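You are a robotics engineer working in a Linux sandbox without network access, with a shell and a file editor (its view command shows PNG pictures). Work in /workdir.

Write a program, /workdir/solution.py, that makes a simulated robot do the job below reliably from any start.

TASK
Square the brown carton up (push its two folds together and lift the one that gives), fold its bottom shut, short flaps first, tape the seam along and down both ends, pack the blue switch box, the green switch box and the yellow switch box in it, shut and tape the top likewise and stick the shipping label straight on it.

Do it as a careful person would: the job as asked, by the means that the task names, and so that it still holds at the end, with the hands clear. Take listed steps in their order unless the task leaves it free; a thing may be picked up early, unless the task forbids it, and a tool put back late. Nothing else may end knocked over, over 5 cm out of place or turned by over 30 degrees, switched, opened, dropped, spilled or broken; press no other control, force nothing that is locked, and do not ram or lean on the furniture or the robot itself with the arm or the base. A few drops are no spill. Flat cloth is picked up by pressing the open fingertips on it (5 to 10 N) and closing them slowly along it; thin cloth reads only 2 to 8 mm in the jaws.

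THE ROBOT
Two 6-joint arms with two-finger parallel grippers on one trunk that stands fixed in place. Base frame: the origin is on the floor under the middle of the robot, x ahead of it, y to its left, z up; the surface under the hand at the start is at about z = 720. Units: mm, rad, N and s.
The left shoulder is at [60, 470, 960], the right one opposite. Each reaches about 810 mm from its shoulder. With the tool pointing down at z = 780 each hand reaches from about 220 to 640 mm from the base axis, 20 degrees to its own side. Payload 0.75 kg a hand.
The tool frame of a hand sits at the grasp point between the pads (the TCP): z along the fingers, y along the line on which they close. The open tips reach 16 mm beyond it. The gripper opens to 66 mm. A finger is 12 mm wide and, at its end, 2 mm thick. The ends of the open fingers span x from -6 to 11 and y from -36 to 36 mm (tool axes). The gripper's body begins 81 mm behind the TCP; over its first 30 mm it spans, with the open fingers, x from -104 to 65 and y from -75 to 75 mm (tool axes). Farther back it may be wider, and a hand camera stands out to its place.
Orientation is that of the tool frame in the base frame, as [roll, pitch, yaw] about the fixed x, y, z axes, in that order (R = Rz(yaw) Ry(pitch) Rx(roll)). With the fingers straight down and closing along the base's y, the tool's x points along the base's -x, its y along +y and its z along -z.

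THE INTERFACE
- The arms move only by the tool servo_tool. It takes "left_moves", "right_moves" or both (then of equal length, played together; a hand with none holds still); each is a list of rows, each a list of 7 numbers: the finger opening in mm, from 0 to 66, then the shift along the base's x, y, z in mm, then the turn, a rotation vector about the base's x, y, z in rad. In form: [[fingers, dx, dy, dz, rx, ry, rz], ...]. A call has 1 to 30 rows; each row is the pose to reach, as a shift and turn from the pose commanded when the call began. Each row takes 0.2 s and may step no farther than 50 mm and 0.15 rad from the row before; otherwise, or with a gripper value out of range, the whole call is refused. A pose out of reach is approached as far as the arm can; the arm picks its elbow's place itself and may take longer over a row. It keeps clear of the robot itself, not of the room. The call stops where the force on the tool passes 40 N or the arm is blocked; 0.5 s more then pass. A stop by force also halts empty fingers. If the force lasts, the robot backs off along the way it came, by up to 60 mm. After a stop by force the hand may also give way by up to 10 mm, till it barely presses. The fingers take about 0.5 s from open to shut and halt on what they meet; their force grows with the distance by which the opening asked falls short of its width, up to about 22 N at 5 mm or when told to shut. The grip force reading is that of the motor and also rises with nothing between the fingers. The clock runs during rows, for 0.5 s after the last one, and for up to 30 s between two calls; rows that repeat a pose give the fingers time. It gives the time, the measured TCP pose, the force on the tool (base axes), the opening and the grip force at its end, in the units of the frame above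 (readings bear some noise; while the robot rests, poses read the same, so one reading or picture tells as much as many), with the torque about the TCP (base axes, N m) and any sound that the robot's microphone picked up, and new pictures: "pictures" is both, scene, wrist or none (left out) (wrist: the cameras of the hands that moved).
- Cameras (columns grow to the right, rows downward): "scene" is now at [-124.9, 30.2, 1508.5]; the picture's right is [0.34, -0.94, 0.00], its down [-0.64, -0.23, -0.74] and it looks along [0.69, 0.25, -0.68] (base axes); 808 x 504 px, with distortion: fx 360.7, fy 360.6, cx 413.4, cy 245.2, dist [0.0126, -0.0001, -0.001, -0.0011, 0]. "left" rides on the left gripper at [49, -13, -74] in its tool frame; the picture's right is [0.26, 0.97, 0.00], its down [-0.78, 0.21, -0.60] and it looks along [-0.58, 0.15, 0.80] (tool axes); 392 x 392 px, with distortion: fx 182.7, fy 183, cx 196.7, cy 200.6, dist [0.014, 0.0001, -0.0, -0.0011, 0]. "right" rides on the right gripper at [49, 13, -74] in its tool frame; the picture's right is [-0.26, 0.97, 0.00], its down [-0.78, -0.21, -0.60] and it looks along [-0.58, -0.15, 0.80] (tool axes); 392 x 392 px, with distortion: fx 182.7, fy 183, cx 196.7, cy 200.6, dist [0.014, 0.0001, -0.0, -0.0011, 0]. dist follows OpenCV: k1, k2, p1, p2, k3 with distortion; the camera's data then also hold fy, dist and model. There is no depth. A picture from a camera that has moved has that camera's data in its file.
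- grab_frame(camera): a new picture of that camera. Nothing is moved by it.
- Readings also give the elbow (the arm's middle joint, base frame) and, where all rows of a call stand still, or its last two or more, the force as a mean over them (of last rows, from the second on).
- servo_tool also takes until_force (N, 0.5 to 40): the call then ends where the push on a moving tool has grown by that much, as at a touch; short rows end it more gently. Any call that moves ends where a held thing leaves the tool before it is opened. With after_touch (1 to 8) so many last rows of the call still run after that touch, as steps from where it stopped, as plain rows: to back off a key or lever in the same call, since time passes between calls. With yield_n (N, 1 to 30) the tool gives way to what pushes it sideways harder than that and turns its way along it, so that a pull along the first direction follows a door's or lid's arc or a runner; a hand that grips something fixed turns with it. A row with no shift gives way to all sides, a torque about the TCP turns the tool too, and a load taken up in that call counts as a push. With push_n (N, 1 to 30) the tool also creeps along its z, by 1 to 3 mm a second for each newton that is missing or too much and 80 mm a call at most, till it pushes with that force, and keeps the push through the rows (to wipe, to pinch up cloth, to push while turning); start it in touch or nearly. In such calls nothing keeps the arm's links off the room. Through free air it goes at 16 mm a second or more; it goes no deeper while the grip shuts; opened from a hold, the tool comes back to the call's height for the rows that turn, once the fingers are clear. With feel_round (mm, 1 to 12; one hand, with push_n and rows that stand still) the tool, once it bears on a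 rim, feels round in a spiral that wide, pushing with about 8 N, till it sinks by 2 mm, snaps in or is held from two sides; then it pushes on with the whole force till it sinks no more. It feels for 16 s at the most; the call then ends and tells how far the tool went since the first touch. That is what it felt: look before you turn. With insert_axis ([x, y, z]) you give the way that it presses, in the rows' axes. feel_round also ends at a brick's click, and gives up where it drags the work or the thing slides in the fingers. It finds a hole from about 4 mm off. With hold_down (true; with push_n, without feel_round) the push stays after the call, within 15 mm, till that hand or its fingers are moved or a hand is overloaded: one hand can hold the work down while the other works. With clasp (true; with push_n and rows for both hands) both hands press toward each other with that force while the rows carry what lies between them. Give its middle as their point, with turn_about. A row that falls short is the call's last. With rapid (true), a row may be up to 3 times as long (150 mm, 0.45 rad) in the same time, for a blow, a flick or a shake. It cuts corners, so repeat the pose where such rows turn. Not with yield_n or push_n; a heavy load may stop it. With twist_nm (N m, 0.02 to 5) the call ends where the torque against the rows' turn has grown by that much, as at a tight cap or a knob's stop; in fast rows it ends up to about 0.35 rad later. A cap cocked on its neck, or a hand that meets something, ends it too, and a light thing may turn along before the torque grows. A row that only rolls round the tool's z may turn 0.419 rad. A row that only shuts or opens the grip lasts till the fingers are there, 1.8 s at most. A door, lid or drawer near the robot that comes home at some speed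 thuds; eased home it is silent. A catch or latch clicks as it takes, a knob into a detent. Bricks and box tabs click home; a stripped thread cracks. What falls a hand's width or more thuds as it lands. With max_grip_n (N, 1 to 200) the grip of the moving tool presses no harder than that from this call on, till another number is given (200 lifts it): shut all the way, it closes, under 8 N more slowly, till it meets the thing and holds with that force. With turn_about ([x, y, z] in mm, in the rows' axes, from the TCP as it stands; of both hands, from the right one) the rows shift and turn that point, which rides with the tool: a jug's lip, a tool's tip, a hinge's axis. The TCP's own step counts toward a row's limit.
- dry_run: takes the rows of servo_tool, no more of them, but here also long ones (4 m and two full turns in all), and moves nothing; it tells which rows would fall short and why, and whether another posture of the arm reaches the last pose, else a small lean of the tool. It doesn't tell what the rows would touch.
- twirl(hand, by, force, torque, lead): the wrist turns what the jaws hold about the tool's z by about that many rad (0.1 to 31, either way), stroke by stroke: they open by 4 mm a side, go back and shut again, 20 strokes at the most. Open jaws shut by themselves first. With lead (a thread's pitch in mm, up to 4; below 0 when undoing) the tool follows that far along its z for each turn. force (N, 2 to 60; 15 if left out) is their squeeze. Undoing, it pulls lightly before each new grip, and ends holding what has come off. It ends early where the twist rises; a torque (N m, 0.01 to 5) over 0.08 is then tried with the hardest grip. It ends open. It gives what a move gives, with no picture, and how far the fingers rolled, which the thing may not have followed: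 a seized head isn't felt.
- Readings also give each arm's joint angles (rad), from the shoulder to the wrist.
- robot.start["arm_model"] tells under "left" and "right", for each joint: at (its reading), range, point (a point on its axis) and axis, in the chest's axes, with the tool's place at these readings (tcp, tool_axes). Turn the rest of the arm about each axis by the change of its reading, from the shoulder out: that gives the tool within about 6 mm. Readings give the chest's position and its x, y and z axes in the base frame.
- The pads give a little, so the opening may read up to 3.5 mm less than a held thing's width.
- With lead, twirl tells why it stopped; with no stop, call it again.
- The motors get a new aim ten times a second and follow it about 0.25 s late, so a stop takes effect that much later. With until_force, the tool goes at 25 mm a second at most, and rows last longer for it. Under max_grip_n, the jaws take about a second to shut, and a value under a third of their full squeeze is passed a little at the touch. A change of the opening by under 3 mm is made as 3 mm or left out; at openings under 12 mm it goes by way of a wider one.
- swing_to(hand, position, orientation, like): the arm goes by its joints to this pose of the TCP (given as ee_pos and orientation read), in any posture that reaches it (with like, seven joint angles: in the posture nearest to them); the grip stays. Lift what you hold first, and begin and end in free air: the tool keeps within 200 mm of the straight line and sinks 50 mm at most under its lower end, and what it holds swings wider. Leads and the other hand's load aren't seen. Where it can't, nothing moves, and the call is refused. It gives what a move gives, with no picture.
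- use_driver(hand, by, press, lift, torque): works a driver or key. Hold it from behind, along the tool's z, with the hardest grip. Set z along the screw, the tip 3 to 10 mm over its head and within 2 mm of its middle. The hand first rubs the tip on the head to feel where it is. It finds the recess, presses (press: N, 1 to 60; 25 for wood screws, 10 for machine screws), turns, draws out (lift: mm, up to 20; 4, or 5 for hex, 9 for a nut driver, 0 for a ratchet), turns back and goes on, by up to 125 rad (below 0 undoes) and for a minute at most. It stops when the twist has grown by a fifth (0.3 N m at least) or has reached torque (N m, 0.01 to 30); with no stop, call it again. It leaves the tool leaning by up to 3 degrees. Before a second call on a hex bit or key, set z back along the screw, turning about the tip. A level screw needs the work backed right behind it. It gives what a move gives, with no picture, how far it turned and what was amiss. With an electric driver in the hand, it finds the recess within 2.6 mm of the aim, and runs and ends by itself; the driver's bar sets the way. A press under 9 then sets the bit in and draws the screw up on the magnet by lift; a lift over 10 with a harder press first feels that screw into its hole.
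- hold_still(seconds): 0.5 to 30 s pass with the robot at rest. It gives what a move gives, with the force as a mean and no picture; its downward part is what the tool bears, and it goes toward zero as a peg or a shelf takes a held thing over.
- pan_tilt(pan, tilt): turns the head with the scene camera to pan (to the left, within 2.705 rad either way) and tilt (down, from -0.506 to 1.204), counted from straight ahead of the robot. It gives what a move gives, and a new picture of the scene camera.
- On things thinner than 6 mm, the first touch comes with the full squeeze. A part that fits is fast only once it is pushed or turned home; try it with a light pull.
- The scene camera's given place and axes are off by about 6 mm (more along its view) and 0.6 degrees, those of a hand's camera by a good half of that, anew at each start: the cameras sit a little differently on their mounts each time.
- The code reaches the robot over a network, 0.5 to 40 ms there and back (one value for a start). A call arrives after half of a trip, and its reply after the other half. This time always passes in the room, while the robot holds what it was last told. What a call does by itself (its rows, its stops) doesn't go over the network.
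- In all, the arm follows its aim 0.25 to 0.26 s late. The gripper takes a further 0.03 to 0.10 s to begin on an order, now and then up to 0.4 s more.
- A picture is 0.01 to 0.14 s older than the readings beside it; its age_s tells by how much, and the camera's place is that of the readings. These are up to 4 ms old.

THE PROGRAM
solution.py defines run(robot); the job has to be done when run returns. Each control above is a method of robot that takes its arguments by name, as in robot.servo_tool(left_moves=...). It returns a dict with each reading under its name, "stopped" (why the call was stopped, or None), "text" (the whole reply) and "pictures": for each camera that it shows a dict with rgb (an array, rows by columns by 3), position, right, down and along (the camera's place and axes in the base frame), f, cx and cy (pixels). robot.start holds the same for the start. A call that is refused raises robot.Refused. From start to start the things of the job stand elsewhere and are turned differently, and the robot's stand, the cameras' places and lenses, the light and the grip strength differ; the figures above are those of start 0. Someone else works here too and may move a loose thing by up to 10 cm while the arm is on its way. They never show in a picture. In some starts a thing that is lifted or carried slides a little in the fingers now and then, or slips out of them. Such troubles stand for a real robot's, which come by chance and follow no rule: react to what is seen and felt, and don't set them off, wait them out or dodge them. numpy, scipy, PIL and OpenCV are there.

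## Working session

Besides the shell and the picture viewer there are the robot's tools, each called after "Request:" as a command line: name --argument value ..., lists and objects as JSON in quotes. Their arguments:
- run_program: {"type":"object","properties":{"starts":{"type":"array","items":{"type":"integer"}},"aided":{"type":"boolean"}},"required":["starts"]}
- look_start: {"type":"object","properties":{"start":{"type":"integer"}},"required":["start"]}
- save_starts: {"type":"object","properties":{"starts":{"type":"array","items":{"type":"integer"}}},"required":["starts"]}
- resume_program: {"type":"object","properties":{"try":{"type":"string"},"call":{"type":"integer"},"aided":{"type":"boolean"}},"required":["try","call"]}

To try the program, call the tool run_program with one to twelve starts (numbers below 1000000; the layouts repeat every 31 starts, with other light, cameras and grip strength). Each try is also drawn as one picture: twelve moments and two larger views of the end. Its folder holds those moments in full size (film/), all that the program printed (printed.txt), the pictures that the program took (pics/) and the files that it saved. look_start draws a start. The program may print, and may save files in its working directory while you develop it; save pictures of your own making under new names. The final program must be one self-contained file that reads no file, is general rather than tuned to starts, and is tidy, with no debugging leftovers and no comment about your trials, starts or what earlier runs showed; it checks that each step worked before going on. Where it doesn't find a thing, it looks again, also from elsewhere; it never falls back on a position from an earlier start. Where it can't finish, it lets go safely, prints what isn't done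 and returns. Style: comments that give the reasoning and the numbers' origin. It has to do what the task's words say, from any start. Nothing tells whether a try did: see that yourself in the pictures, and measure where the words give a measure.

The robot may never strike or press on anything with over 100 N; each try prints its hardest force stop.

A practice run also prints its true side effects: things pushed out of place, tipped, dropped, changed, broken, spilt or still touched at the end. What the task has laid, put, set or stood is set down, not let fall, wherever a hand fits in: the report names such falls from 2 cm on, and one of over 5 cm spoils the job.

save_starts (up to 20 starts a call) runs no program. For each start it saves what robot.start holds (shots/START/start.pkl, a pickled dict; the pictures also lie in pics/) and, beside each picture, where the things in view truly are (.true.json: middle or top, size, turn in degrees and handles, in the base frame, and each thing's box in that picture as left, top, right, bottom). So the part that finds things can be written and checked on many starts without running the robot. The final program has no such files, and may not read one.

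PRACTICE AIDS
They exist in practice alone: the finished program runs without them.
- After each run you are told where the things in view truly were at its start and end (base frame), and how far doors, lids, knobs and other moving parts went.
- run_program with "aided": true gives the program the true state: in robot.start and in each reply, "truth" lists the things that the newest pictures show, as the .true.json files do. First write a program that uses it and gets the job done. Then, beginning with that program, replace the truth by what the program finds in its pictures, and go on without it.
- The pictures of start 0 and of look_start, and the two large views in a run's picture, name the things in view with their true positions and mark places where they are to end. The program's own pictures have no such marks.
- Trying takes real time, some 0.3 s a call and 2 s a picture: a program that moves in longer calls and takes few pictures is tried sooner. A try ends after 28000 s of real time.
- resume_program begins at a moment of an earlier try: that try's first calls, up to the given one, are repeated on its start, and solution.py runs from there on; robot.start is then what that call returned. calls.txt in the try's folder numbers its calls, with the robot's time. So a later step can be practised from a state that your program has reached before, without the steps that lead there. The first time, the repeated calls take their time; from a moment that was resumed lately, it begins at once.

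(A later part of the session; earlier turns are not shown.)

```bash
cd /workdir; cat src/a_geom.py src/b_arm.py
```

```text
import heapq

import cv2
import numpy as np
from scipy.spatial.transform import Rotation

cv2.setNumThreads(1)

# ----------------------------------------------------------------------------------------------
# Geometry.  Millimetres, radians and newtons in the base frame; a pose is (point, rotation).
# ----------------------------------------------------------------------------------------------
X, Y, Z = np.eye(3)
DEG = np.pi / 180
BENCH = 720.0                      # height of the bench top


def vec(*values):
    return np.array(values, float)


def norm(v):
    return float(np.linalg.norm(v))


def unit(v):
    return np.asarray(v, float) / norm(v)


def wrap(angle, period=2 * np.pi):
    return (angle + period / 2) % period - period / 2


def rot_x(a):
    c, s = np.cos(a), np.sin(a)
    return np.array([[1, 0, 0], [0, c, -s], [0, s, c]])


def rot_y(a):
    c, s = np.cos(a), np.sin(a)
    return np.array([[c, 0, s], [0, 1, 0], [-s, 0, c]])


def rot_z(a):
    c, s = np.cos(a), np.sin(a)
    return np.array([[c, -s, 0], [s, c, 0], [0, 0, 1]])


def from_rotvec(v):
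    return cv2.Rodrigues(np.asarray(v, float))[0]


def to_rotvec(R):
    return Rotation.from_matrix(R).as_rotvec()


def from_rpy(rpy):
    return rot_z(rpy[2]) @ rot_y(rpy[1]) @ rot_x(rpy[0])


def heading(v):
    return float(np.arctan2(v[1], v[0]))


def level(angle):
    """The level unit vector with this heading."""
    return vec(np.cos(angle), np.sin(angle), 0)


def compose(a, b):
    return a[0] + a[1] @ b[0], a[1] @ b[1]


def invert(a):
    return -a[1].T @ a[0], a[1].T


# ----------------------------------------------------------------------------------------------
# The arms.  Link lengths and joint ranges are those of robot.start["arm_model"].
# ----------------------------------------------------------------------------------------------
SIDE = {"left": 1, "right": -1}
UPPER_ARM, FOREARM, HAND = vec(59.55, 0, 300), 300.0, 199.7
JOINT_LOW = vec(-3.054, -1.815, 0.035, -3.054, -1.833, -3.054)
JOINT_HIGH = vec(3.054, 1.222, 3.107, 3.054, 2.199, 3.054)
TOOL_IN_LINK = np.array([[0, 0, 1.0], [0, 1, 0], [-1, 0, 0]])
TIP = vec(2.5, 0, 16)              # middle of the shut fingers' ends, tool frame


def aim(azimuth, dip, roll=0.0):
    """Tool rotation, from degrees: the fingers point to azimuth and dip below the level; without
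    roll they close level and the hand's camera hangs underneath."""
    return rot_z(azimuth * DEG) @ rot_y(dip * DEG) @ rot_x(roll * DEG) @ TOOL_IN_LINK


def shoulder(side):
    return vec(60, 470 * SIDE[side], 960)


def chain(side, q):
    """TCP, tool rotation, and a point on and the direction of each joint's axis."""
    s, base = -SIDE[side], shoulder(side)
    waist = rot_z(s * q[0])
    upper = waist @ rot_y(q[1])
    fore = upper @ rot_y(q[2] - np.pi / 2)
    rolled = fore @ rot_x(s * q[3])
    hand = rolled @ rot_y(q[4])
    elbow = base + upper @ UPPER_ARM
    wrist = elbow + fore[:, 0] * FOREARM
    points = np.array([base, base, elbow, wrist, wrist, wrist])
    axes = np.array([s * Z, waist[:, 1], waist[:, 1], s * fore[:, 0], rolled[:, 1], s * hand[:, 0]])
    return wrist + hand[:, 0] * HAND, hand @ rot_x(s * q[5]) @ TOOL_IN_LINK, points, axes


def forward(side, q):
    return chain(side, q)[:2]


def inverse(side, p, R, near=None):
    """Elbow-up joint angles for a pose, in the wrist posture nearest to `near`; None out of reach."""
    s, upper = -SIDE[side], norm(UPPER_ARM)
    w = p - R[:, 2] * HAND - shoulder(side)
    d = norm(w)
    if not 30 < d < upper + FOREARM - 0.01:
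        return None
    kink = np.arctan2(UPPER_ARM[0], UPPER_ARM[2])
    lift = np.arctan2(np.hypot(w[0], w[1]), w[2]) - kink \
        - np.arccos((upper ** 2 + d ** 2 - FOREARM ** 2) / (2 * upper * d))
    bend = np.pi + kink - np.arccos((upper ** 2 + FOREARM ** 2 - d ** 2) / (2 * upper * FOREARM))
    M = (rot_z(heading(w)) @ rot_y(lift + bend - np.pi / 2)).T @ R @ TOOL_IN_LINK.T
    twist, roll = s * np.arctan2(M[1, 0], -M[2, 0]), s * np.arctan2(M[0, 1], M[0, 2])
    pitch = np.arccos(np.clip(M[0, 0], -1, 1))
    q = vec(s * heading(w), lift, bend, twist, pitch, roll)
    return q if near is None else min(q, flipped(q), key=lambda c: np.abs(c - near).sum())


def flipped(q):
    """The other wrist posture for the same pose."""
    return vec(*q[:3], wrap(q[3] + np.pi), -q[4], wrap(q[5] + np.pi))


def joint_room(q):
    """How far the joints are from their nearest end; below 0 if the pose cannot be taken."""
    return -1.0 if q is None else float(np.minimum(q - JOINT_LOW, JOINT_HIGH - q).min())
# The joints are springs with dry friction.  Both were measured from commanded against read
# angles in free air; the link masses (kg) are those that explain the sag.
GIVE = vec(11.5, 5.0, 4.2, 12.0, 7.0, 12.0) * 1e-3     # rad for each N m
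STICK = vec(1.5, 3.5, 7.0, 3.5, 3.5, 3.0) * 1e-3       # rad by which a moving joint trails
STICK_PER_NM = vec(0, 2.9, 0, 0, 0, 0) * 1e-3
OPEN = 66.0


class Failed(Exception):
    """A step did not work and cannot be put right."""


class Jammed(Failed):
    """A hand met something that it should not have."""


class Arm:
    """One arm, in true coordinates: the readings' errors are constant joint offsets, which the
    survey finds, and sag and friction are added to each command beforehand."""

    def __init__(self, rig, side):
        self.rig, self.side = rig, side
        self.offset = np.zeros(6)          # true joint angles less those read
        self.mount = np.zeros(6)           # true camera place less the given one, tool frame
        self.goal = self.read()            # true joint angles last aimed at
        self.sent = forward(side, self.goal)   # the pose that the controller holds
        self.sense = np.zeros(6)           # which way each joint last moved, -1 to 1
        self.opening = OPEN
        self.point = TIP                   # where the tool pushes, tool frame
        self.load = None                   # (kg, centre in the tool frame) of a held thing
        self.held = ()                     # balls round that thing, tool frame

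    def read(self):
        return np.delete(np.array(self.rig.reading[self.side + "_joint angles"], float), 2)

    @property
    def pose(self):
        return forward(self.side, self.read() + self.offset)

    @property
    def target(self):
        return forward(self.side, self.goal)

    @property
    def tip(self):
        p, R = self.pose
        return p + R @ TIP

    @property
    def force(self):
        return np.array(self.rig.reading[self.side + "_ft_force"], float)

    @property
    def width(self):
        return float(self.rig.reading[self.side + "_grip_width"])

    def command(self, q, sense, push):
        """The pose to ask for so that the joints come to q and the tool pushes with `push`."""
        p, R, points, axes = chain(self.side, q)
        weights = [(0.25, 0.3 * points[1] + 0.7 * points[2], 2), (0.33, 0.4 * points[2] + 0.6 * points[3], 3),
                   (0.48, points[3] + R @ vec(-10, 0, 90), 6)]
        if self.load:
            weights.append((self.load[0], p + R @ self.load[1], 6))
        torque = np.zeros(6)
        for kg, centre, joints in weights:
            torque[:joints] += (np.cross(centre - points, -9.81 * kg * Z) * axes).sum(1)[:joints] / 1000
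        pushing = (np.cross(p + R @ self.point - points, push) * axes).sum(1) / 1000
        lead = (STICK + STICK_PER_NM * np.abs(torque)) * sense + GIVE * (pushing - torque)
        return forward(self.side, np.clip(q - self.offset + lead, JOINT_LOW + 0.003, JOINT_HIGH - 0.003))

    def solve(self, p, R, near=None):
        q = inverse(self.side, np.asarray(p, float), R, self.goal if near is None else near)
        if q is None or joint_room(q - self.offset) < 0:
            raise Failed(f"the {self.side} hand cannot reach {np.round(p)}")
        return q

    def plan(self, poses):
        """Joint angles for the first pose, in the wrist posture from which all of them can be
        followed with the most room to spare, and that room."""
        first = inverse(self.side, *poses[0][:2])
        if first is None:
            return None, -1.0
        options = []
        for start in (first, flipped(first)):
            q, room = start, joint_room(start - self.offset)
            for (p, R, *_), (p2, R2, *_) in zip(poses, poses[1:]):
                turn = to_rotvec(R2 @ R.T)
                count = 1 + int(max(norm(p2 - p) / 15, norm(turn) / 0.06))
                for k in np.arange(1, count + 1) / count:
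                    q, before = inverse(self.side, p + (p2 - p) * k, from_rotvec(turn * k) @ R, q), q
                    if q is None:
                        return None, -1.0
                    room = min(room, joint_room(q - self.offset), 0.9 - np.abs(q - before).max())
            options.append((min(room, 0.25) - 0.002 * np.abs(start - self.goal).sum(), start, room))
        return max(options, key=lambda option: option[0])[1:]


class Rig:
    """The robot: both arms, played together, and the cameras."""

    def __init__(self, robot):
        self.robot, self.reading = robot, robot.start
        self.left, self.right = Arm(self, "left"), Arm(self, "right")
        self.arms = (self.left, self.right)
        self.head = np.zeros(6)            # true place of the scene camera less the given one
        self.sounds = []                   # all that the microphone has picked up

    def call(self, name, **arguments):
        reply = getattr(self.robot, name)(**arguments)
        if "left_joint angles" in reply:
            self.reading = reply
        self.sounds += (reply.get("heard") or "").replace(",", " ").split()
        return reply

    def play(self, rows, push=None, rest=0, **options):
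        """Play rows of (joint angles, opening), as many for each arm.  False if the robot stopped."""
        plans = {}
        for arm, steps in rows.items():
            force = np.zeros(3) if push is None else np.asarray(push.get(arm, np.zeros(3)), float)
            q_before, sense, plans[arm] = arm.goal, arm.sense, []
            for q, opening in list(steps) + [steps[-1]] * rest:
                sense = np.clip(sense + (q - q_before) / 0.002, -1, 1)
                plans[arm].append((q, opening, sense, arm.command(q, sense, force)))
                q_before = q
        plans = self._within_step_limits(plans)
        count = len(next(iter(plans.values())))
        for first in range(0, count, 30):
            moves = {arm.side + "_moves": [
                [float(opening), *map(float, p - arm.sent[0]), *map(float, to_rotvec(R @ arm.sent[1].T))]
                for _, opening, _, (p, R) in plan[first:first + 30]] for arm, plan in plans.items()}
            stopped = self.call("servo_tool", **moves, **options)["stopped"]
            for arm, plan in plans.items():
                arm.goal, arm.opening, arm.sense, arm.sent = plan[first:first + 30][-1]
                if stopped:
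                    arm.goal, arm.sent = arm.read() + arm.offset, forward(arm.side, arm.read())
                    arm.sense = np.zeros(6)
            if stopped:
                return False
        return True

    @staticmethod
    def _within_step_limits(plans):
        """Split any row that the added corrections made longer than servo_tool allows."""
        result = {arm: [] for arm in plans}
        before = {arm: arm.sent for arm in plans}
        for row in zip(*plans.values()):
            steps = {arm: (entry[3][0] - before[arm][0], to_rotvec(entry[3][1] @ before[arm][1].T))
                     for arm, entry in zip(plans, row)}
            parts = 1 + int(max(max(norm(d) / 48, norm(v) / 0.14) for d, v in steps.values()))
            for arm, entry in zip(plans, row):
                (p, R), (d, v) = before[arm], steps[arm]
                result[arm] += [(*entry[:3], (p + d * k / parts, from_rotvec(v * k / parts) @ R))
                                for k in range(1, parts + 1)]
                before[arm] = entry[3]
        return result

    def move(self, paths, speed=150.0, **options):
        """Straight lines through poses, or (point, rotation, opening), as many for each arm."""
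        rows = {arm: [] for arm in paths}
        now = {arm: (*arm.target, arm.opening, arm.goal) for arm in paths}
        for stage in zip(*paths.values()):
            legs = {arm: (np.asarray(to[0], float) - now[arm][0], to_rotvec(to[1] @ now[arm][1].T))
                    for arm, to in zip(paths, stage)}
            # A row lasts 0.2 s; a turn counts as the way of a point 250 mm from its axis.
            count = max(1, *(int(np.ceil(max(norm(d), 250 * norm(v)) / (0.2 * speed) - 0.01))
                             for d, v in legs.values()))
            for arm, to in zip(paths, stage):
                (p, R, opening, q), (d, v) = now[arm], legs[arm]
                opening = to[2] if len(to) > 2 else opening
                for k in range(1, count + 1):
                    q = arm.solve(p + d * k / count, from_rotvec(v * k / count) @ R, q)
                    rows[arm].append((q, opening))
                now[arm] = (p + d, to[1], opening, q)
        return self.play(rows, **options)

    def swing(self, goals, **options):
        """Go by the joints to these angles: the way for large changes of posture."""
        count = 1
        for arm, q in goals.items():
            way = [forward(arm.side, arm.goal + (q - arm.goal) * k / 8) for k in range(9)]
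            count = max(count, *(int(np.ceil(8 * max(norm(b[0] - a[0]) / 42, norm(to_rotvec(b[1] @ a[1].T)) / 0.13)))
                                 for a, b in zip(way, way[1:])), int(np.abs(q - arm.goal).max() / 0.15))
        return self.play({arm: [(arm.goal + (q - arm.goal) * k / count, arm.opening) for k in range(1, count + 1)]
                          for arm, q in goals.items()}, **options)

    def grip(self, arm, opening, **options):
        return self.play({arm: [(arm.goal, opening)]}, **options)

    def resync(self, arm):
        """servo_tool's rows count from a pose that it does not tell; swing_to sets that pose."""
        p, R = arm.command(arm.goal, arm.sense, np.zeros(3))
        self.call("swing_to", hand=arm.side, position=[float(v) for v in p],
                  orientation=[float(v) for v in Rotation.from_matrix(R).as_euler("xyz")],
                  like=[float(v) for v in np.insert(arm.goal - arm.offset, 2, 0)])
        arm.sent = (p, R)

    def look(self, name="scene"):
        """A new picture, with its camera where it truly is."""
        picture = self.call("grab_frame", camera=name)["pictures"][name]
        return Camera(picture, self, name)
```

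```bash
cd /workdir; cat src/c_vision.py src/d_things.py
```

```text
# ----------------------------------------------------------------------------------------------
# Seeing.  Things are sets of blocks of known size; their outlines are fitted to colour edges.
# ----------------------------------------------------------------------------------------------
# Colour as (log R/G, log G/B), which shading hardly changes, and its spread over lights and cameras.
HUES = {"carton": ((0.22, 0.37), 0.13), "blue": ((-0.62, -0.68), 0.38), "green": ((-0.95, 0.62), 0.42),
        "yellow": ((0.22, 1.3), 0.5), "red": ((1.0, 0.12), 0.38), "roll": ((0.42, 0.72), 0.2)}


class Camera:
    """A picture and where it was taken from."""

    def __init__(self, picture, rig, name):
        self.name, self.rgb, self.maps = name, picture["rgb"], {}
        self.focal, self.centre = vec(picture["f"], picture["fy"]), vec(picture["cx"], picture["cy"])
        self.lens = np.array(picture["dist"], float)
        u, _, v = np.linalg.svd(np.column_stack([picture["right"], picture["down"], picture["along"]]))
        self.given = (np.array(picture["position"], float), u @ v)
        if name == "scene":
            self.place(rig.head)
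        else:
            arm = getattr(rig, name)
            self.joints = arm.read()
            self.in_tool = compose(invert(forward(name, self.joints)), self.given)
            self.place(arm.mount, arm.offset)

    def place(self, error, offset=None):
        """Put the camera where these errors of its mount and of the arm's joints have it."""
        p, R = self.given if offset is None else self.in_tool
        self.p, self.R = p + error[:3], from_rotvec(error[3:]) @ R
        if offset is not None:
            self.p, self.R = compose(forward(self.name, self.joints + offset), (self.p, self.R))
        return self

    def _distort(self, xy):
        x, y, (k1, k2, p1, p2, k3) = xy[..., 0], xy[..., 1], self.lens
        r2 = np.minimum(x * x + y * y, 9)
        gain = 1 + r2 * (k1 + r2 * (k2 + r2 * k3))
        return np.stack([x * gain + 2 * p1 * x * y + p2 * (r2 + 2 * x * x),
                         y * gain + 2 * p2 * x * y + p1 * (r2 + 2 * y * y)], -1)

    def project(self, points):
        local = (np.asarray(points, float) - self.p) @ self.R
        return self._distort(local[..., :2] / np.maximum(local[..., 2:], 1e-3)) * self.focal + self.centre

    def rays(self, pixels):
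        wanted = (np.asarray(pixels, float) - self.centre) / self.focal
        xy = wanted
        for _ in range(4):
            xy = xy + wanted - self._distort(xy)
        return np.concatenate([xy, np.ones_like(xy[..., :1])], -1) @ self.R.T

    def shows(self, pixels, rim=3):
        size = vec(*self.rgb.shape[1::-1])
        return ((pixels >= rim) & (pixels <= size - 1 - rim)).all(-1)

    def map(self, name):
        """Brightness ("light"), or how like a named colour each pixel is, from 0 to 1."""
        if name not in self.maps:
            if name == "light":
                result = self.rgb.max(2)
            elif name == "white":          # measured against the brightest patches in view
                light = cv2.GaussianBlur(self.rgb.min(2).astype(np.float32), (0, 0), 0.6)
                result = np.clip(light / np.percentile(light, 90), 0, 1.2)
            elif name == "votes":          # for brown or against; black, the robot in the way, has none
                result = (2 * np.clip(1.3 * self.map("carton"), 0, 1) - 1) * (self.map("light") > 80)
            elif name == "hue":
                logs = np.log(cv2.GaussianBlur(self.rgb.astype(np.float32), (0, 0), 0.6) + 8)
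                result = logs[..., :2] - logs[..., 1:]
            else:
                hue, spread = HUES[name]
                away = self.map("hue") - np.float32(hue)
                if name == "yellow":           # only too little blue sets it apart from brown
                    away = np.dstack([2.5 * away[..., 0], np.minimum(away[..., 1], 0)])
                result = np.clip(1.2 - np.linalg.norm(away, axis=-1) / (2 * spread), 0, 1)
            self.maps[name] = result.astype(np.float32)
        return self.maps[name]

    def sample(self, name, pixels):
        pixels = np.clip(pixels, -10, 2000).astype(np.float32)
        flat = pixels.ndim == 2
        values = cv2.remap(self.map(name), pixels[None] if flat else pixels, None, cv2.INTER_LINEAR)
        return values[0] if flat else values

    def at(self, name, points):
        return self.sample(name, self.project(points))


class Shape:
    """Blocks of one colour: centres, and axes as columns that are half a side long."""

    def __init__(self, colour, centres, axes):
        self.colour, self.centres, self.axes = colour, np.array(centres, float), np.array(axes, float)

    def posed(self, pose):
        return Shape(self.colour, pose[0] + self.centres @ pose[1].T, pose[1] @ self.axes)

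    def points(self, block, local):
        return self.centres[block] + np.einsum("nij,nj->ni", self.axes[block], local)

    def depth(self, origin, rays):
        """How far along each ray the shape is met; infinite where it is missed."""
        back = np.linalg.inv(self.axes)
        start = np.einsum("nij,nj->ni", back, origin - self.centres)
        way = np.einsum("nij,mj->mni", back, rays)
        way = np.where(np.abs(way) < 1e-12, 1e-12, way)
        a, b = (-1 - start) / way, (1 - start) / way
        enter, leave = np.minimum(a, b).max(-1), np.maximum(a, b).min(-1)
        return np.where((enter < leave) & (enter > 0), enter, np.inf).min(1)

    def distance(self, points):
        """From each point to the nearest block; below 0 inside it."""
        half = np.linalg.norm(self.axes, axis=1)
        local = np.einsum("nij,...ni->...nj", self.axes / half[:, None], points[..., None, :] - self.centres)
        beyond = np.abs(local) - half
        return (np.linalg.norm(np.maximum(beyond, 0), axis=-1) + np.minimum(beyond.max(-1), 0)).min(-1)

    def outline(self, camera, spacing=8.0):
        """Points of the outline in the picture: their block, place in it, pixel and outward normal."""
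        blocks, places, tangents = [], [], []
        eyes = np.linalg.solve(self.axes, (camera.p - self.centres)[..., None])[..., 0]
        for n, eye in enumerate(eyes):
            for k, i, j in ((0, 1, 2), (1, 2, 0), (2, 0, 1)):
                half = norm(self.axes[n][:, k])
                count = int(2 * half / spacing)
                for si, sj in ((1, 1), (1, -1), (-1, 1), (-1, -1)):
                    if count and (si * eye[i] > 1) != (sj * eye[j] > 1):
                        local = np.empty((count, 3))
                        local[:, k], local[:, i], local[:, j] = (np.arange(count) + 0.5) / count * 2 - 1, si, sj
                        blocks += [n] * count
                        places.append(local)
                        tangents.append(np.tile(self.axes[n][:, k] / half, (count, 1)))
        blocks, places = np.array(blocks), np.vstack(places)
        points = self.points(blocks, places)
        pixels = camera.project(points)
        normals = (camera.project(points + np.vstack(tangents)) - pixels)[:, ::-1] * (1, -1)
        inward = camera.project(points + 0.01 * (self.centres[blocks] - points)) - pixels
        normals *= (-np.sign((inward * normals).sum(1)) / (np.linalg.norm(normals, axis=1) + 1e-9))[:, None]
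        keep = ((points - camera.p) @ camera.R[:, 2] > 20) & camera.shows(pixels)
        for out in (0.15, 2.5):            # an edge with more of the shape just beyond it shows no contrast
            keep[keep] = np.isinf(self.depth(camera.p, camera.rays(pixels[keep] + out * normals[keep])))
        return blocks[keep], places[keep], pixels[keep], normals[keep]


def block(colour, size, centre=(0, 0, 0)):
    return Shape(colour, [centre], [np.diag(size) / 2])


def joined(*shapes):
    return Shape("all", np.vstack([s.centres for s in shapes]), np.vstack([s.axes for s in shapes]))


def find_edges(camera, colour, pixels, normals, reach):
    """Along each normal, where the colour ends.  Ends against black are the arms in the way."""
    steps = np.arange(-reach - 3, reach + 3.01, 0.5)
    line = pixels[:, None] + normals[:, None] * steps[None, :, None]
    light, shown = camera.sample("light", line), camera.shows(line, 0)
    kernel = np.float32([[0.4, 0.6, 0.8, 1, 1, 1, 0, -1, -1, -1, -0.8, -0.6, -0.4]]) / 4.8
    drop = cv2.filter2D(camera.sample(colour, line), -1, kernel)[:, 6:-6]
    drop = drop * shown[:, 12:] * shown[:, :-12]
    if colour != "dark":
        drop = drop * (light[:, 12:] > np.maximum(0.5 * light[:, :-12], 45))
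    steps = steps[6:-6]
    best = np.argmax(drop * (1 - 0.4 * (steps / reach) ** 2), 1)
    inner, row = np.clip(best, 1, len(steps) - 2), np.arange(len(best))
    a, b, c = drop[row, inner - 1], drop[row, inner], drop[row, inner + 1]
    fine = np.clip(0.5 * (a - c) / np.minimum(a - 2 * b + c, -1e-6), -1, 1)
    return steps[inner] + 0.5 * fine, (b > 0.25) & (best == inner) & (a > 0) & (c > 0)


class Fit:
    """Adjusts numbers till the outlines of scene(numbers), a list of (camera, shape), lie on the
    pictures' edges.  `spread` is how far each number may well be from `prior`."""

    def __init__(self, scene, start, spread, reaches=(16, 10, 6, 4, 3), prior=None, spacing=8.0):
        x, spread = np.array(start, float), np.array(spread, float)
        prior = x.copy() if prior is None else np.array(prior, float)
        for reach in reaches:
            matches, self.expected = [], 0
            for camera, shape in scene(x):
                blocks, places, pixels, normals = shape.outline(camera, spacing)
                if len(pixels):
                    self.expected += len(pixels)
                    away, found = find_edges(camera, shape.colour, pixels, normals, reach)
                    pixels = pixels + normals * away[:, None]
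                    blocks, places, pixels, normals = blocks[found], places[found], pixels[found], normals[found]
                matches.append((blocks, places, pixels, normals))

            def misses(numbers):
                return np.concatenate([((camera.project(shape.points(b, local)) - pixels) * normals).sum(1)
                                       for (camera, shape), (b, local, pixels, normals) in zip(scene(numbers), matches)])

            miss = misses(x)
            slope = np.stack([(misses(x + step * 1e-3) - miss) * 1e3 for step in np.diag(spread)], 1)
            scale, change = max(reach / 5, 0.6), np.zeros(len(x))
            for round_ in range(8):        # false matches fade out by their weights
                weight = (1 + ((miss + slope @ change) / (scale * (3 if round_ < 2 else 1.5))) ** 2) ** -2 / (2 * scale) ** 2
                normal = slope.T @ (slope * weight[:, None]) + np.eye(len(x))
                change = -np.linalg.solve(normal, slope.T @ (weight * miss) + (x - prior) / spread)
            x = x + change * spread
        self.x, self.matches = x, matches
        self.doubt = np.sqrt(np.diag(np.linalg.inv(normal))) * spread
        self.misses = miss + slope @ change
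        self.hits = int((np.abs(self.misses) < 1.2).sum())
        self.share = self.hits / max(self.expected, 1)
        scene(x)
# ----------------------------------------------------------------------------------------------
# The things of the job, with the sizes measured on them.  A place is (x, y, heading).
# ----------------------------------------------------------------------------------------------
LENGTH, WIDTH, FLAP, CARD = 220.0, 160.0, 80.0, 3.5    # the carton's inside, its flaps, its card
LONG_CREASE, SHORT_CREASE = 51.0, 47.0     # from half height; the long flaps close over the short
FOLDED, SQUARE = 2 * DEG, 90 * DEG         # the angle at a fold; a shut flap has turned by SQUARE too
FRONT, LEFT, BACK, RIGHT = range(4)
BOX = vec(115, 52, 46)
BOXES = ("blue", "green", "yellow")        # in the task's order
LABEL, FEEDER_TOP = vec(114, 76, 0.3), BENCH + 75


def on_bench(place, height=0.0):
    """The pose of a place at this height over the bench."""
    return vec(place[0], place[1], BENCH + height), rot_z(place[2])


class Carton:
    """The carton as last seen.  Its frame lies in its middle: x toward the right (short) wall, y
    toward the back (long) wall, z toward the flaps to be shut next.  It lies on its front wall,
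    or stands "inverted" on the open top flaps, or "upright" on its shut bottom.  Flap angles count
    inward from in line with the wall: the upper four, then the lower four."""

    def __init__(self, stance, place, corner=SQUARE, upper=(0, 0, 0, 0)):
        self.stance, self.place, self.corner = stance, np.array(place, float), corner
        self.flaps = np.r_[upper, [SQUARE * (stance == "upright")] * 4].astype(float)

    def changed(self, **values):
        other = Carton(self.stance, self.place)
        other.__dict__.update(self.__dict__, **values)
        return other

    @property
    def pose(self):
        if self.stance == "lying":
            p, R = on_bench(self.place, CARD + WIDTH / 2 * np.sin(self.corner))
            return p, R @ rot_x(SQUARE)
        return on_bench(self.place, LONG_CREASE + (FLAP if self.stance == "inverted" else CARD / 2))

    def walls(self):
        """For each wall: its middle, direction, inward normal, half length and crease height."""
        slant, normal = level(self.corner), level(self.corner - SQUARE)
        return [(middle - inward * CARD / 2, along, inward, half, crease) for middle, along, inward, half, crease in (
            (-WIDTH / 2 * slant, X, Y, LENGTH / 2, LONG_CREASE), (-LENGTH / 2 * X, slant, normal, WIDTH / 2, SHORT_CREASE),
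            (WIDTH / 2 * slant, X, -Y, LENGTH / 2, LONG_CREASE), (LENGTH / 2 * X, slant, -normal, WIDTH / 2, SHORT_CREASE))]

    def shape(self, pose=None):
        """The four walls, then the eight flaps, which 6 mm slots keep apart."""
        walls = self.walls()
        centres = [middle for middle, *_ in walls]
        axes = [np.column_stack([along * half, Z * crease, inward * CARD / 2]) for _, along, inward, half, crease in walls]
        for n, angle in enumerate(self.flaps):
            (middle, along, inward, half, crease), end = walls[n % 4], Z * (1 if n < 4 else -1)
            out, face = end * np.cos(angle) + inward * np.sin(angle), inward * np.cos(angle) - end * np.sin(angle)
            centres.append(middle + end * crease + out * FLAP / 2)
            axes.append(np.column_stack([along * (half - 3), out * FLAP / 2, face * CARD / 2]))
        return Shape("carton", centres, axes).posed(pose or self.pose)

    def at(self, x, y, height):
        """A point of the standing carton; the height counts from the upper long creases."""
        p, R = self.pose
        return p + R @ vec(x, y, LONG_CREASE + height)

    def on_flap(self, wall, degrees, radius, along=0.0, off=0.0):
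        """A point so far off the outer face of an upper flap at this angle, and that face's normal."""
        (p, R), (middle, direction, inward, _, crease) = self.pose, self.walls()[wall]
        out = Z * np.cos(degrees * DEG) + inward * np.sin(degrees * DEG)
        face = Z * np.sin(degrees * DEG) - inward * np.cos(degrees * DEG)
        return p + R @ (middle + direction * along + Z * crease + out * radius + face * (CARD / 2 + off)), R @ face


def box_shape(colour, place, lift=0.0):
    return block(colour, BOX).posed(on_bench(place, BOX[2] / 2 + lift))


def drum(colour, radius, height, centre, sides=16):
    """An upright cylinder, as blocks that make up a polygon."""
    half = np.diag([radius * 0.99, radius * np.tan(np.pi / sides), height / 2])
    return Shape(colour, [centre] * (sides // 2), [rot_z(2 * np.pi * k / sides) @ half for k in range(sides // 2)])


# Tape gun frame: origin on the roll's axis, in the plane of the side that it lies on; x from the
# handle toward the roller, z along the roll's axis.
HANDLE = block("red", (127, 19.5, 28), (-122.5, -27.4, 27.5))
GUN = (HANDLE, drum("red", 37.4, 0.5, (0, 0, 53)), drum("roll", 52, 49, (0, 0, 28.5)))
GUN_BULK = Shape("gun", [(-122, -27, 24), (0, 0, 29), (80, -48, 29)],
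                 [np.diag(half) for half in ((65, 12, 22), (52, 52, 29), (40, 26, 29))])
ROLLER, ROLLER_RADIUS = vec(106, -59, 28), 12.0

# The label's frame: its middle, x toward the feeder's back.  The feeder stands 26 mm behind it.
LABEL_SHAPE = block("white", LABEL, (0, 0, FEEDER_TOP - BENCH))
FEEDER_BULK = block("feeder", (122, 122, 75), (26, 0, 37.5))

# The bench, the robot's own table, and the nearest that the instruction board and the wall stand.
FURNITURE = Shape("room", [(500, 0, BENCH - 100), (-195, 0, 635), (820, -170, 900), (1000, 0, 1000)],
                  [np.diag(half) for half in ((900, 1500, 100), (400, 800, 200), (100, 380, 200), (100, 1500, 600))])
```

```bash
cd /workdir; cat src/e_find.py src/f_travel.py src/g_survey.py
```

```text
# ----------------------------------------------------------------------------------------------
# Finding things anywhere on the bench: templates are slid over a view from straight above.
# ----------------------------------------------------------------------------------------------
AREA = ((120.0, 820.0), (-860.0, 560.0))       # x and y of all the bench that a hand can reach


def from_above(camera, name, height, cell):
    xs, ys = (np.arange(*span, cell) for span in AREA)
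    return camera.at(name, np.stack([*np.meshgrid(xs, ys, indexing="ij"), np.full((len(xs), len(ys)), height)], -1))


def search(layers, template, radius, cell, angles):
    """Best (x, y, heading) and score.  template(u, v) gives a weight for each layer."""
    half = int(radius / cell)
    dx, dy = np.meshgrid(*[np.arange(-half, half + 1) * cell] * 2, indexing="ij")
    best = (-np.inf, None)
    for angle in angles:
        c, s = np.cos(angle), np.sin(angle)
        total = sum(cv2.filter2D(layer, -1, weights.astype(np.float32), borderType=cv2.BORDER_CONSTANT)
                    for layer, weights in zip(layers, template(c * dx + s * dy, c * dy - s * dx)))
        i, j = np.unravel_index(np.argmax(total), total.shape)
        if total[i, j] > best[0]:
            best = (float(total[i, j]), vec(AREA[0][0] + i * cell, AREA[1][0] + j * cell, angle))
    return best[1], best[0]


def rectangle(u, v, length, width):
    return ((np.abs(u) < length / 2) & (np.abs(v) < width / 2)).astype(float)


def mean_of(mask):
    return mask / max(mask.sum(), 1)


def flat_shape(place):
    return Carton("lying", place, FOLDED).shape()


def find_flat_carton(camera):
    """The place of the folded carton, or None."""
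    cell, length, width = 5.0, LENGTH + WIDTH, 2 * (LONG_CREASE + FLAP)

    def template(u, v):
        inside = rectangle(u, v, length, width)
        return [(2 * inside - rectangle(u, v, length + 40, width + 40)) / inside.sum()]

    middle, score = search([from_above(camera, "votes", BENCH + 10, cell)], template, 265, cell, np.arange(0, 180, 3) * DEG)
    if score < 0.5:
        return None
    fits = []
    for angle in (middle[2], middle[2] - np.pi):
        place = Fit(lambda x: [(camera, flat_shape(x))], vec(*middle[:2], angle), (10, 10, 0.05), (8, 5, 3)).x
        # The dark slots between the flaps lie 30 mm off the middle, and tell one end from the other.
        p, R = on_bench(place, 12)
        ys = np.r_[-125:-55:4, 55:125:4]
        light = camera.at("light", p + np.array([[(x, y, 0) for y in ys] for x in np.arange(-46.0, -13)]) @ R.T).mean(1)
        fits.append((light.min() / np.median(light), place))
    return min(fits, key=lambda f: f[0])[1]


def find_box(camera, colour):
    """The place of a switch box on the bench, or None: a coloured top with a pale label."""
    cell, top = 3.0, BENCH + BOX[2]
    coloured = from_above(camera, colour, top, cell)
    light = from_above(camera, "light", top, cell)
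    pale = (np.linalg.norm(from_above(camera, "hue", top, cell) - 0.05, axis=-1) < 0.3) & (light > 90)

    def template(u, v):
        face, label = rectangle(u, v, BOX[0], BOX[1]), rectangle(u, v, 80, 40)
        ends = face * (np.abs(u) > 42)
        round_ = rectangle(u, v, BOX[0] + 40, BOX[1] + 40) - rectangle(u, v, BOX[0] + 8, BOX[1] + 8)
        return [mean_of(ends) + 0.4 * mean_of(face - label - ends > 0) - 0.6 * mean_of(label) - 0.8 * mean_of(round_),
                0.3 * mean_of(label) - 0.3 * mean_of(ends)]

    place, score = search([coloured, pale.astype(np.float32)], template, 95, cell, np.arange(0, 180, 6) * DEG)
    if score < 0.45:
        return None
    return Fit(lambda x: [(camera, box_shape(colour, x))], place, (6, 6, 0.08), (4, 3, 3), spacing=5).x


def find_gun(camera):
    """The place of the tape gun on the bench, or None: a red core, and a red handle lower down."""
    cell = 4.0

    def template(u, v):
        radius, handle = np.hypot(u, v), rectangle(u + 125, v + 27, 110, 20)
        return [0.5 * mean_of(radius < 34) - 0.3 * mean_of((radius > 44) & (radius < 60)),
                0.5 * mean_of(handle) - 0.3 * mean_of(rectangle(u + 125, v + 27, 110, 70) - handle)]

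    layers = [from_above(camera, "red", BENCH + height, cell) for height in (53, 34)]
    place, score = search(layers, template, 200, cell, np.arange(0, 360, 6) * DEG)
    if score < 0.45:
        return None
    return Fit(lambda x: [(camera, part.posed(on_bench(x))) for part in GUN], place, (6, 6, 0.06), (5, 4, 3), spacing=5).x


def find_label(camera):
    """The place of the label on its black feeder, or None.  The feeder hands it toward the robot."""
    cell = 3.0
    light, white = (from_above(camera, name, FEEDER_TOP, cell) for name in ("light", "white"))
    black = np.clip(3 - 4.5 * light / np.median(light), 0, 1)

    def template(u, v):
        label = rectangle(u, v, *LABEL[:2])
        feeder = rectangle(u - 15, v, 140, 114) * (1 - rectangle(u, v, *LABEL[:2] + 8))
        return [0.5 * mean_of(label), mean_of(feeder) - 0.7 * mean_of(label)]

    place, score = search([white, black], template, 110, cell, np.arange(-80, 81, 5) * DEG)
    if score < 0.8:
        return None
    return Fit(lambda x: [(camera, LABEL_SHAPE.posed(on_bench(x)))], place, (5, 5, 0.06), (3, 3, 2), spacing=4).x


def find_thing(camera, name):
    return find_gun(camera) if name == "gun" else find_label(camera) if name == "label" else find_box(camera, name)


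def bulk_of(name, place):
    return box_shape(name, place) if name in BOXES else (GUN_BULK if name == "gun" else FEEDER_BULK).posed(on_bench(place))


# ----------------------------------------------------------------------------------------------
# Finding the opened carton again near where it should be.
# ----------------------------------------------------------------------------------------------
def agreement(camera, shape, shifts=np.zeros((1, 3))):
    """For each shift of the shape, from -1 to 1: is it brown inside its outline, and not outside?"""
    blocks, places, pixels, normals = shape.outline(camera, 12)
    if len(pixels) < 10:
        return np.full(len(shifts), -1.0)
    edge = camera.project(shape.points(blocks, places) + shifts[:, None])
    return sum(camera.sample("votes", edge - way * normals) - camera.sample("votes", edge + way * normals)
               for way in (3, 9)).mean(1) / 4


def refit(cameras, carton, corner=0.0, flaps=0.0, place=(10, 10, 0.08), reaches=(9, 6, 4, 3)):
    """The carton fitted to pictures, and the fit; the arguments tell how far its numbers may be off."""
    def state(x):
        return carton.changed(place=x[:3], corner=x[3], flaps=x[4:])

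    start = np.r_[carton.place, carton.corner, carton.flaps]
    spread = np.r_[place, corner, np.broadcast_to(flaps, 8)]
    free = np.eye(len(start))[spread > 0]

    def scene(x):
        shape = state(start + x @ free).shape()
        return [(camera, shape) for camera in cameras]

    fit = Fit(scene, np.zeros(len(free)), spread[spread > 0], reaches, spacing=6)
    return state(start + fit.x @ free), fit


def find_carton(camera, carton, corners=None, flaps=0.0, within=130.0, turn=40):
    """The carton, looked for within so many mm and degrees of where it was, or None.  `corners`
    are the corner angles to try, if that angle is unknown."""
    steps = np.arange(-within, within + 1, 13.0)
    shifts = np.array([(x, y, 0) for x in steps for y in steps])
    guesses = []
    for corner in corners or [carton.corner]:
        for angle in np.arange(-turn, turn + 1, 8) * DEG:
            guess = carton.changed(place=carton.place + angle * Z, corner=corner)
            scores = agreement(camera, guess.shape(), shifts)
            guesses.append((scores.max(), guess.changed(place=guess.place + shifts[scores.argmax()])))
    best = [guess for _, guess in sorted(guesses, key=lambda g: -g[0])[:4]]
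    found, fit = max((refit([camera], guess, 0.2 * bool(corners), flaps) for guess in best), key=lambda f: f[1].share)
    found.share = fit.share
    return found if fit.share > 0.6 else None
# ----------------------------------------------------------------------------------------------
# Getting about without touching anything.  An arm is a set of balls.
# ----------------------------------------------------------------------------------------------
PARKED = vec(-0.35, -0.45, 1.95, 0, 1.45, 0)       # drawn back and turned out, off the head's view
MARGIN = 25.0                                      # a swinging arm is up to 15 mm off its way
# Tool x, y, z and radius, from side views of a hand: wrist, motor, mount, rail, camera.
HAND_BALLS = np.array([(0, 0, -195, 42), (0, 0, -155, 42), (-12, 0, -115, 40), (-55, 0, -128, 26), (-90, 0, -122, 36),
                       *[(0, y, -87, 27) for y in (-58, -30, 0, 30, 58)], (52, 0, -87, 22)], float)
FINGER_BALLS = np.array([(3, 0, 11, 6), (1, 5, -3, 11), (-1, 10, -22, 17), (-12, 15, -50, 20), (12, 15, -50, 20)], float)


def hand_balls(pose, opening, held=()):
    finger = FINGER_BALLS + (0, opening / 2, 0, 0)
    balls = np.vstack([HAND_BALLS, finger, finger * (1, -1, 1, 1), *held])
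    return np.column_stack([pose[0] + balls[:, :3] @ pose[1].T, balls[:, 3]])


def arm_balls(arm, q):
    p, R, points, _ = chain(arm.side, q)
    forearm = np.column_stack([np.linspace(points[2], points[3], 6)[:5], np.full(5, 45)])
    return np.vstack([hand_balls((p, R), arm.opening, arm.held), forearm])


def clearance(balls, shape):
    return float((shape.distance(balls[:, :3]) - balls[:, 3]).min())


def gap_between(a, b):
    return float((np.linalg.norm(a[:, None, :3] - b[None, :, :3], axis=-1) - a[:, None, 3] - b[None, :, 3]).min())


def hand_at(point, R, opening=None, local=TIP):
    """The pose, and opening if any, that brings this point of the tool to that point."""
    pose = (np.asarray(point, float) - R @ local, R)
    return pose if opening is None else (*pose, opening)


def raised(pose, by):
    """The pose shifted by a vector, or upward by a number."""
    return (pose[0] + (by * Z if np.isscalar(by) else by), *pose[1:])


def route(arm, goal, obstacles):
    """Postures that lead to the goal by clear swings: the shortest way through a few that lie
    above its two ends, or that have the arm drawn up."""
    other = next(a for a in arm.rig.arms if a is not arm)
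    other_balls = arm_balls(other, other.goal)

    def room(q):
        balls = arm_balls(arm, q)
        return min(clearance(balls, obstacles), gap_between(balls, other_balls))

    nodes = [arm.goal, goal]
    for end in (arm.goal, goal):
        p, R = forward(arm.side, end)
        inward = -level(heading(p - shoulder(arm.side)))
        shifts = (70 * Z, 150 * Z, 150 * Z + 100 * inward, 260 * Z + 100 * inward, 40 * Z - 80 * R[:, 2])
        nodes += [inverse(arm.side, p + shift, R, end) for shift in shifts]
        nodes += [np.r_[waist, bent, end[3:]] for waist in (end[0], 0.0) for bent in ((-0.35, 1.45), (-0.2, 0.9))]
    nodes = nodes[:2] + [q for q in nodes[2:] + [PARKED] if joint_room(q) > 0.08 and room(q) > MARGIN]
    # An end that is itself close to something may be left or reached that closely.
    needs = [min(room(q), MARGIN) - 3 for q in nodes[:2]] + [MARGIN - 3] * (len(nodes) - 2)
    queue, done = [(0.0, [0])], set()
    while queue:
        cost, way = heapq.heappop(queue)
        if way[-1] in done:
            continue
        if len(way) > 1:
            a, b = nodes[way[-2]], nodes[way[-1]]
            count = 2 + int(np.abs((b - a) * (2, 2, 1.5, 1, 1, 0.7)).max() / 0.08)
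            if any(room(a + (b - a) * k / count) < min(MARGIN - 3, needs[way[-2]] + 3 * k - 3, needs[way[-1]] + 3 * (count - k) - 3)
                   for k in range(1, count)):
                continue
        if way[-1] == 1:
            return [nodes[n] for n in way[1:]]
        done.add(way[-1])
        for n, q in enumerate(nodes):
            if n not in done:
                heapq.heappush(queue, (cost + 0.3 + norm((q - nodes[way[-1]]) * (2, 2, 1.5, 1, 1, 0.7)), way + [n]))
    raise Failed(f"the {arm.side} arm finds no clear way")


def travel(arm, goal, obstacles):
    """Swing to these joint angles round everything in the way."""
    for _ in range(3):
        if np.abs(goal - arm.goal).max() < 1e-3:
            return
        for q in route(arm, goal, obstacles):
            # Through a straight wrist the robot may come out in the other posture; resync mends that.
            if not arm.rig.swing({arm: q}) or np.abs(arm.read() + arm.offset - q).max() > 0.3:
                arm.rig.resync(arm)
                break
    if np.abs(goal - arm.goal).max() > 1e-3:
        raise Failed(f"the {arm.side} arm is blocked")
# ----------------------------------------------------------------------------------------------
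# The survey.  The hands are up to 6 degrees and 2 cm from where they read, so each first looks at
# the carton and the boxes from all sides; the errors are those that make all pictures agree.
# ----------------------------------------------------------------------------------------------
HEAD = {"pan": -0.15, "tilt": 0.9}                 # shows all of the bench that the hands reach
# Azimuth from the shoulder's, dip, roll and distance: a set in which no two errors look alike.
VIEWS = ((-50, 50, -80, 440), (50, 70, 80, 340), (-25, 90, 80, 340), (50, 110, 80, 340),
         (25, 110, 0, 260), (-50, 110, -80, 340), (50, 70, 40, 440), (-25, 70, -80, 340))
VIEW_SPOT = {"left": vec(400, 70, BENCH), "right": vec(410, -170, BENCH)}
CAMERA_AT, CAMERA_ALONG = vec(49, 0, -74), vec(-0.58, 0, 0.81)
ARM_SPREAD = np.r_[vec(1.5, 0.7, 0.7, 2.5, 1.5, 2.5) * DEG, [3.5] * 3, [0.3 * DEG] * 3]
HEAD_SPREAD = np.r_[[6.0] * 3, [0.5 * DEG] * 3]


def viewing(spot, R, distance):
    """The pose with this rotation whose camera looks at the spot."""
    return spot - R @ (CAMERA_AT + distance * CAMERA_ALONG), R


def find_parts(camera):
    places = {colour: find_box(camera, colour) for colour in BOXES}
    places["carton"] = find_flat_carton(camera)
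    return {name: place for name, place in places.items() if place is not None}


def part_shape(name, place):
    return flat_shape(place) if name == "carton" else box_shape(name, place)


def take_views(rig, arm):
    spot, s, views = VIEW_SPOT[arm.side], SIDE[arm.side], []
    for azimuth, dip, roll, distance in VIEWS:
        R = aim(heading(spot - shoulder(arm.side)) / DEG + s * azimuth, dip, s * roll)
        rig.swing({arm: inverse(arm.side, *viewing(spot, R, distance))}, rest=1)
        views.append(rig.look(arm.side))
    rig.swing({arm: PARKED})
    return views


def calibrate(rig, scene, views, places):
    """Fit the cameras' and joints' errors together with the places of the things."""
    errors = {}
    for side, cameras in views.items():
        shapes = [part_shape(*item) for item in places.items()]
        errors[side] = Fit(lambda x: [(camera.place(x[6:], x[:6]), shape) for camera in cameras for shape in shapes],
                           np.zeros(12), ARM_SPREAD, (40, 28, 20, 14, 10), spacing=14).x

    def everything(x):
        cameras = [scene.place(x[:6])] + [camera.place(x[at + 6:at + 12], x[at:at + 6])
                                          for side, at in (("left", 6), ("right", 18)) for camera in views[side]]
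        shapes = [part_shape(name, place) for name, place in zip(places, x[30:].reshape(-1, 3))]
        return [(camera, shape) for camera in cameras for shape in shapes]

    seen = np.concatenate(list(places.values()))
    fit = Fit(everything, np.r_[np.zeros(6), errors["left"], errors["right"], seen],
              np.r_[HEAD_SPREAD, ARM_SPREAD, ARM_SPREAD, [30, 30, 0.1] * len(places)],
              (12, 8, 6, 4, 3), prior=np.r_[np.zeros(30), seen])
    rig.head = fit.x[:6]
    for arm, error in zip(rig.arms, (fit.x[6:18], fit.x[18:30])):
        arm.goal = arm.goal - arm.offset + error[:6]
        arm.offset, arm.mount = error[:6], error[6:]
    return fit, dict(zip(places, fit.x[30:].reshape(-1, 3)))


def survey(rig):
    for arm in rig.arms:
        rig.resync(arm)
    rig.swing({arm: PARKED for arm in rig.arms})
    rig.call("pan_tilt", **HEAD)
    after = find_parts(rig.look())
    for _ in range(3):
        before, views = after, {arm.side: take_views(rig, arm) for arm in rig.arms}
        scene = rig.look()
        after = find_parts(scene)
        # Only what lay still all the while is of use.
        still = {name: place for name, place in after.items()
                 if name in before and norm(place[:2] - before[name][:2]) < 3}
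        if "carton" in still:
            fit, places = calibrate(rig, scene, views, still)
            if fit.share > 0.4:
                return fit, places
    raise Failed("the hands' cameras could not be matched with the head's")
```

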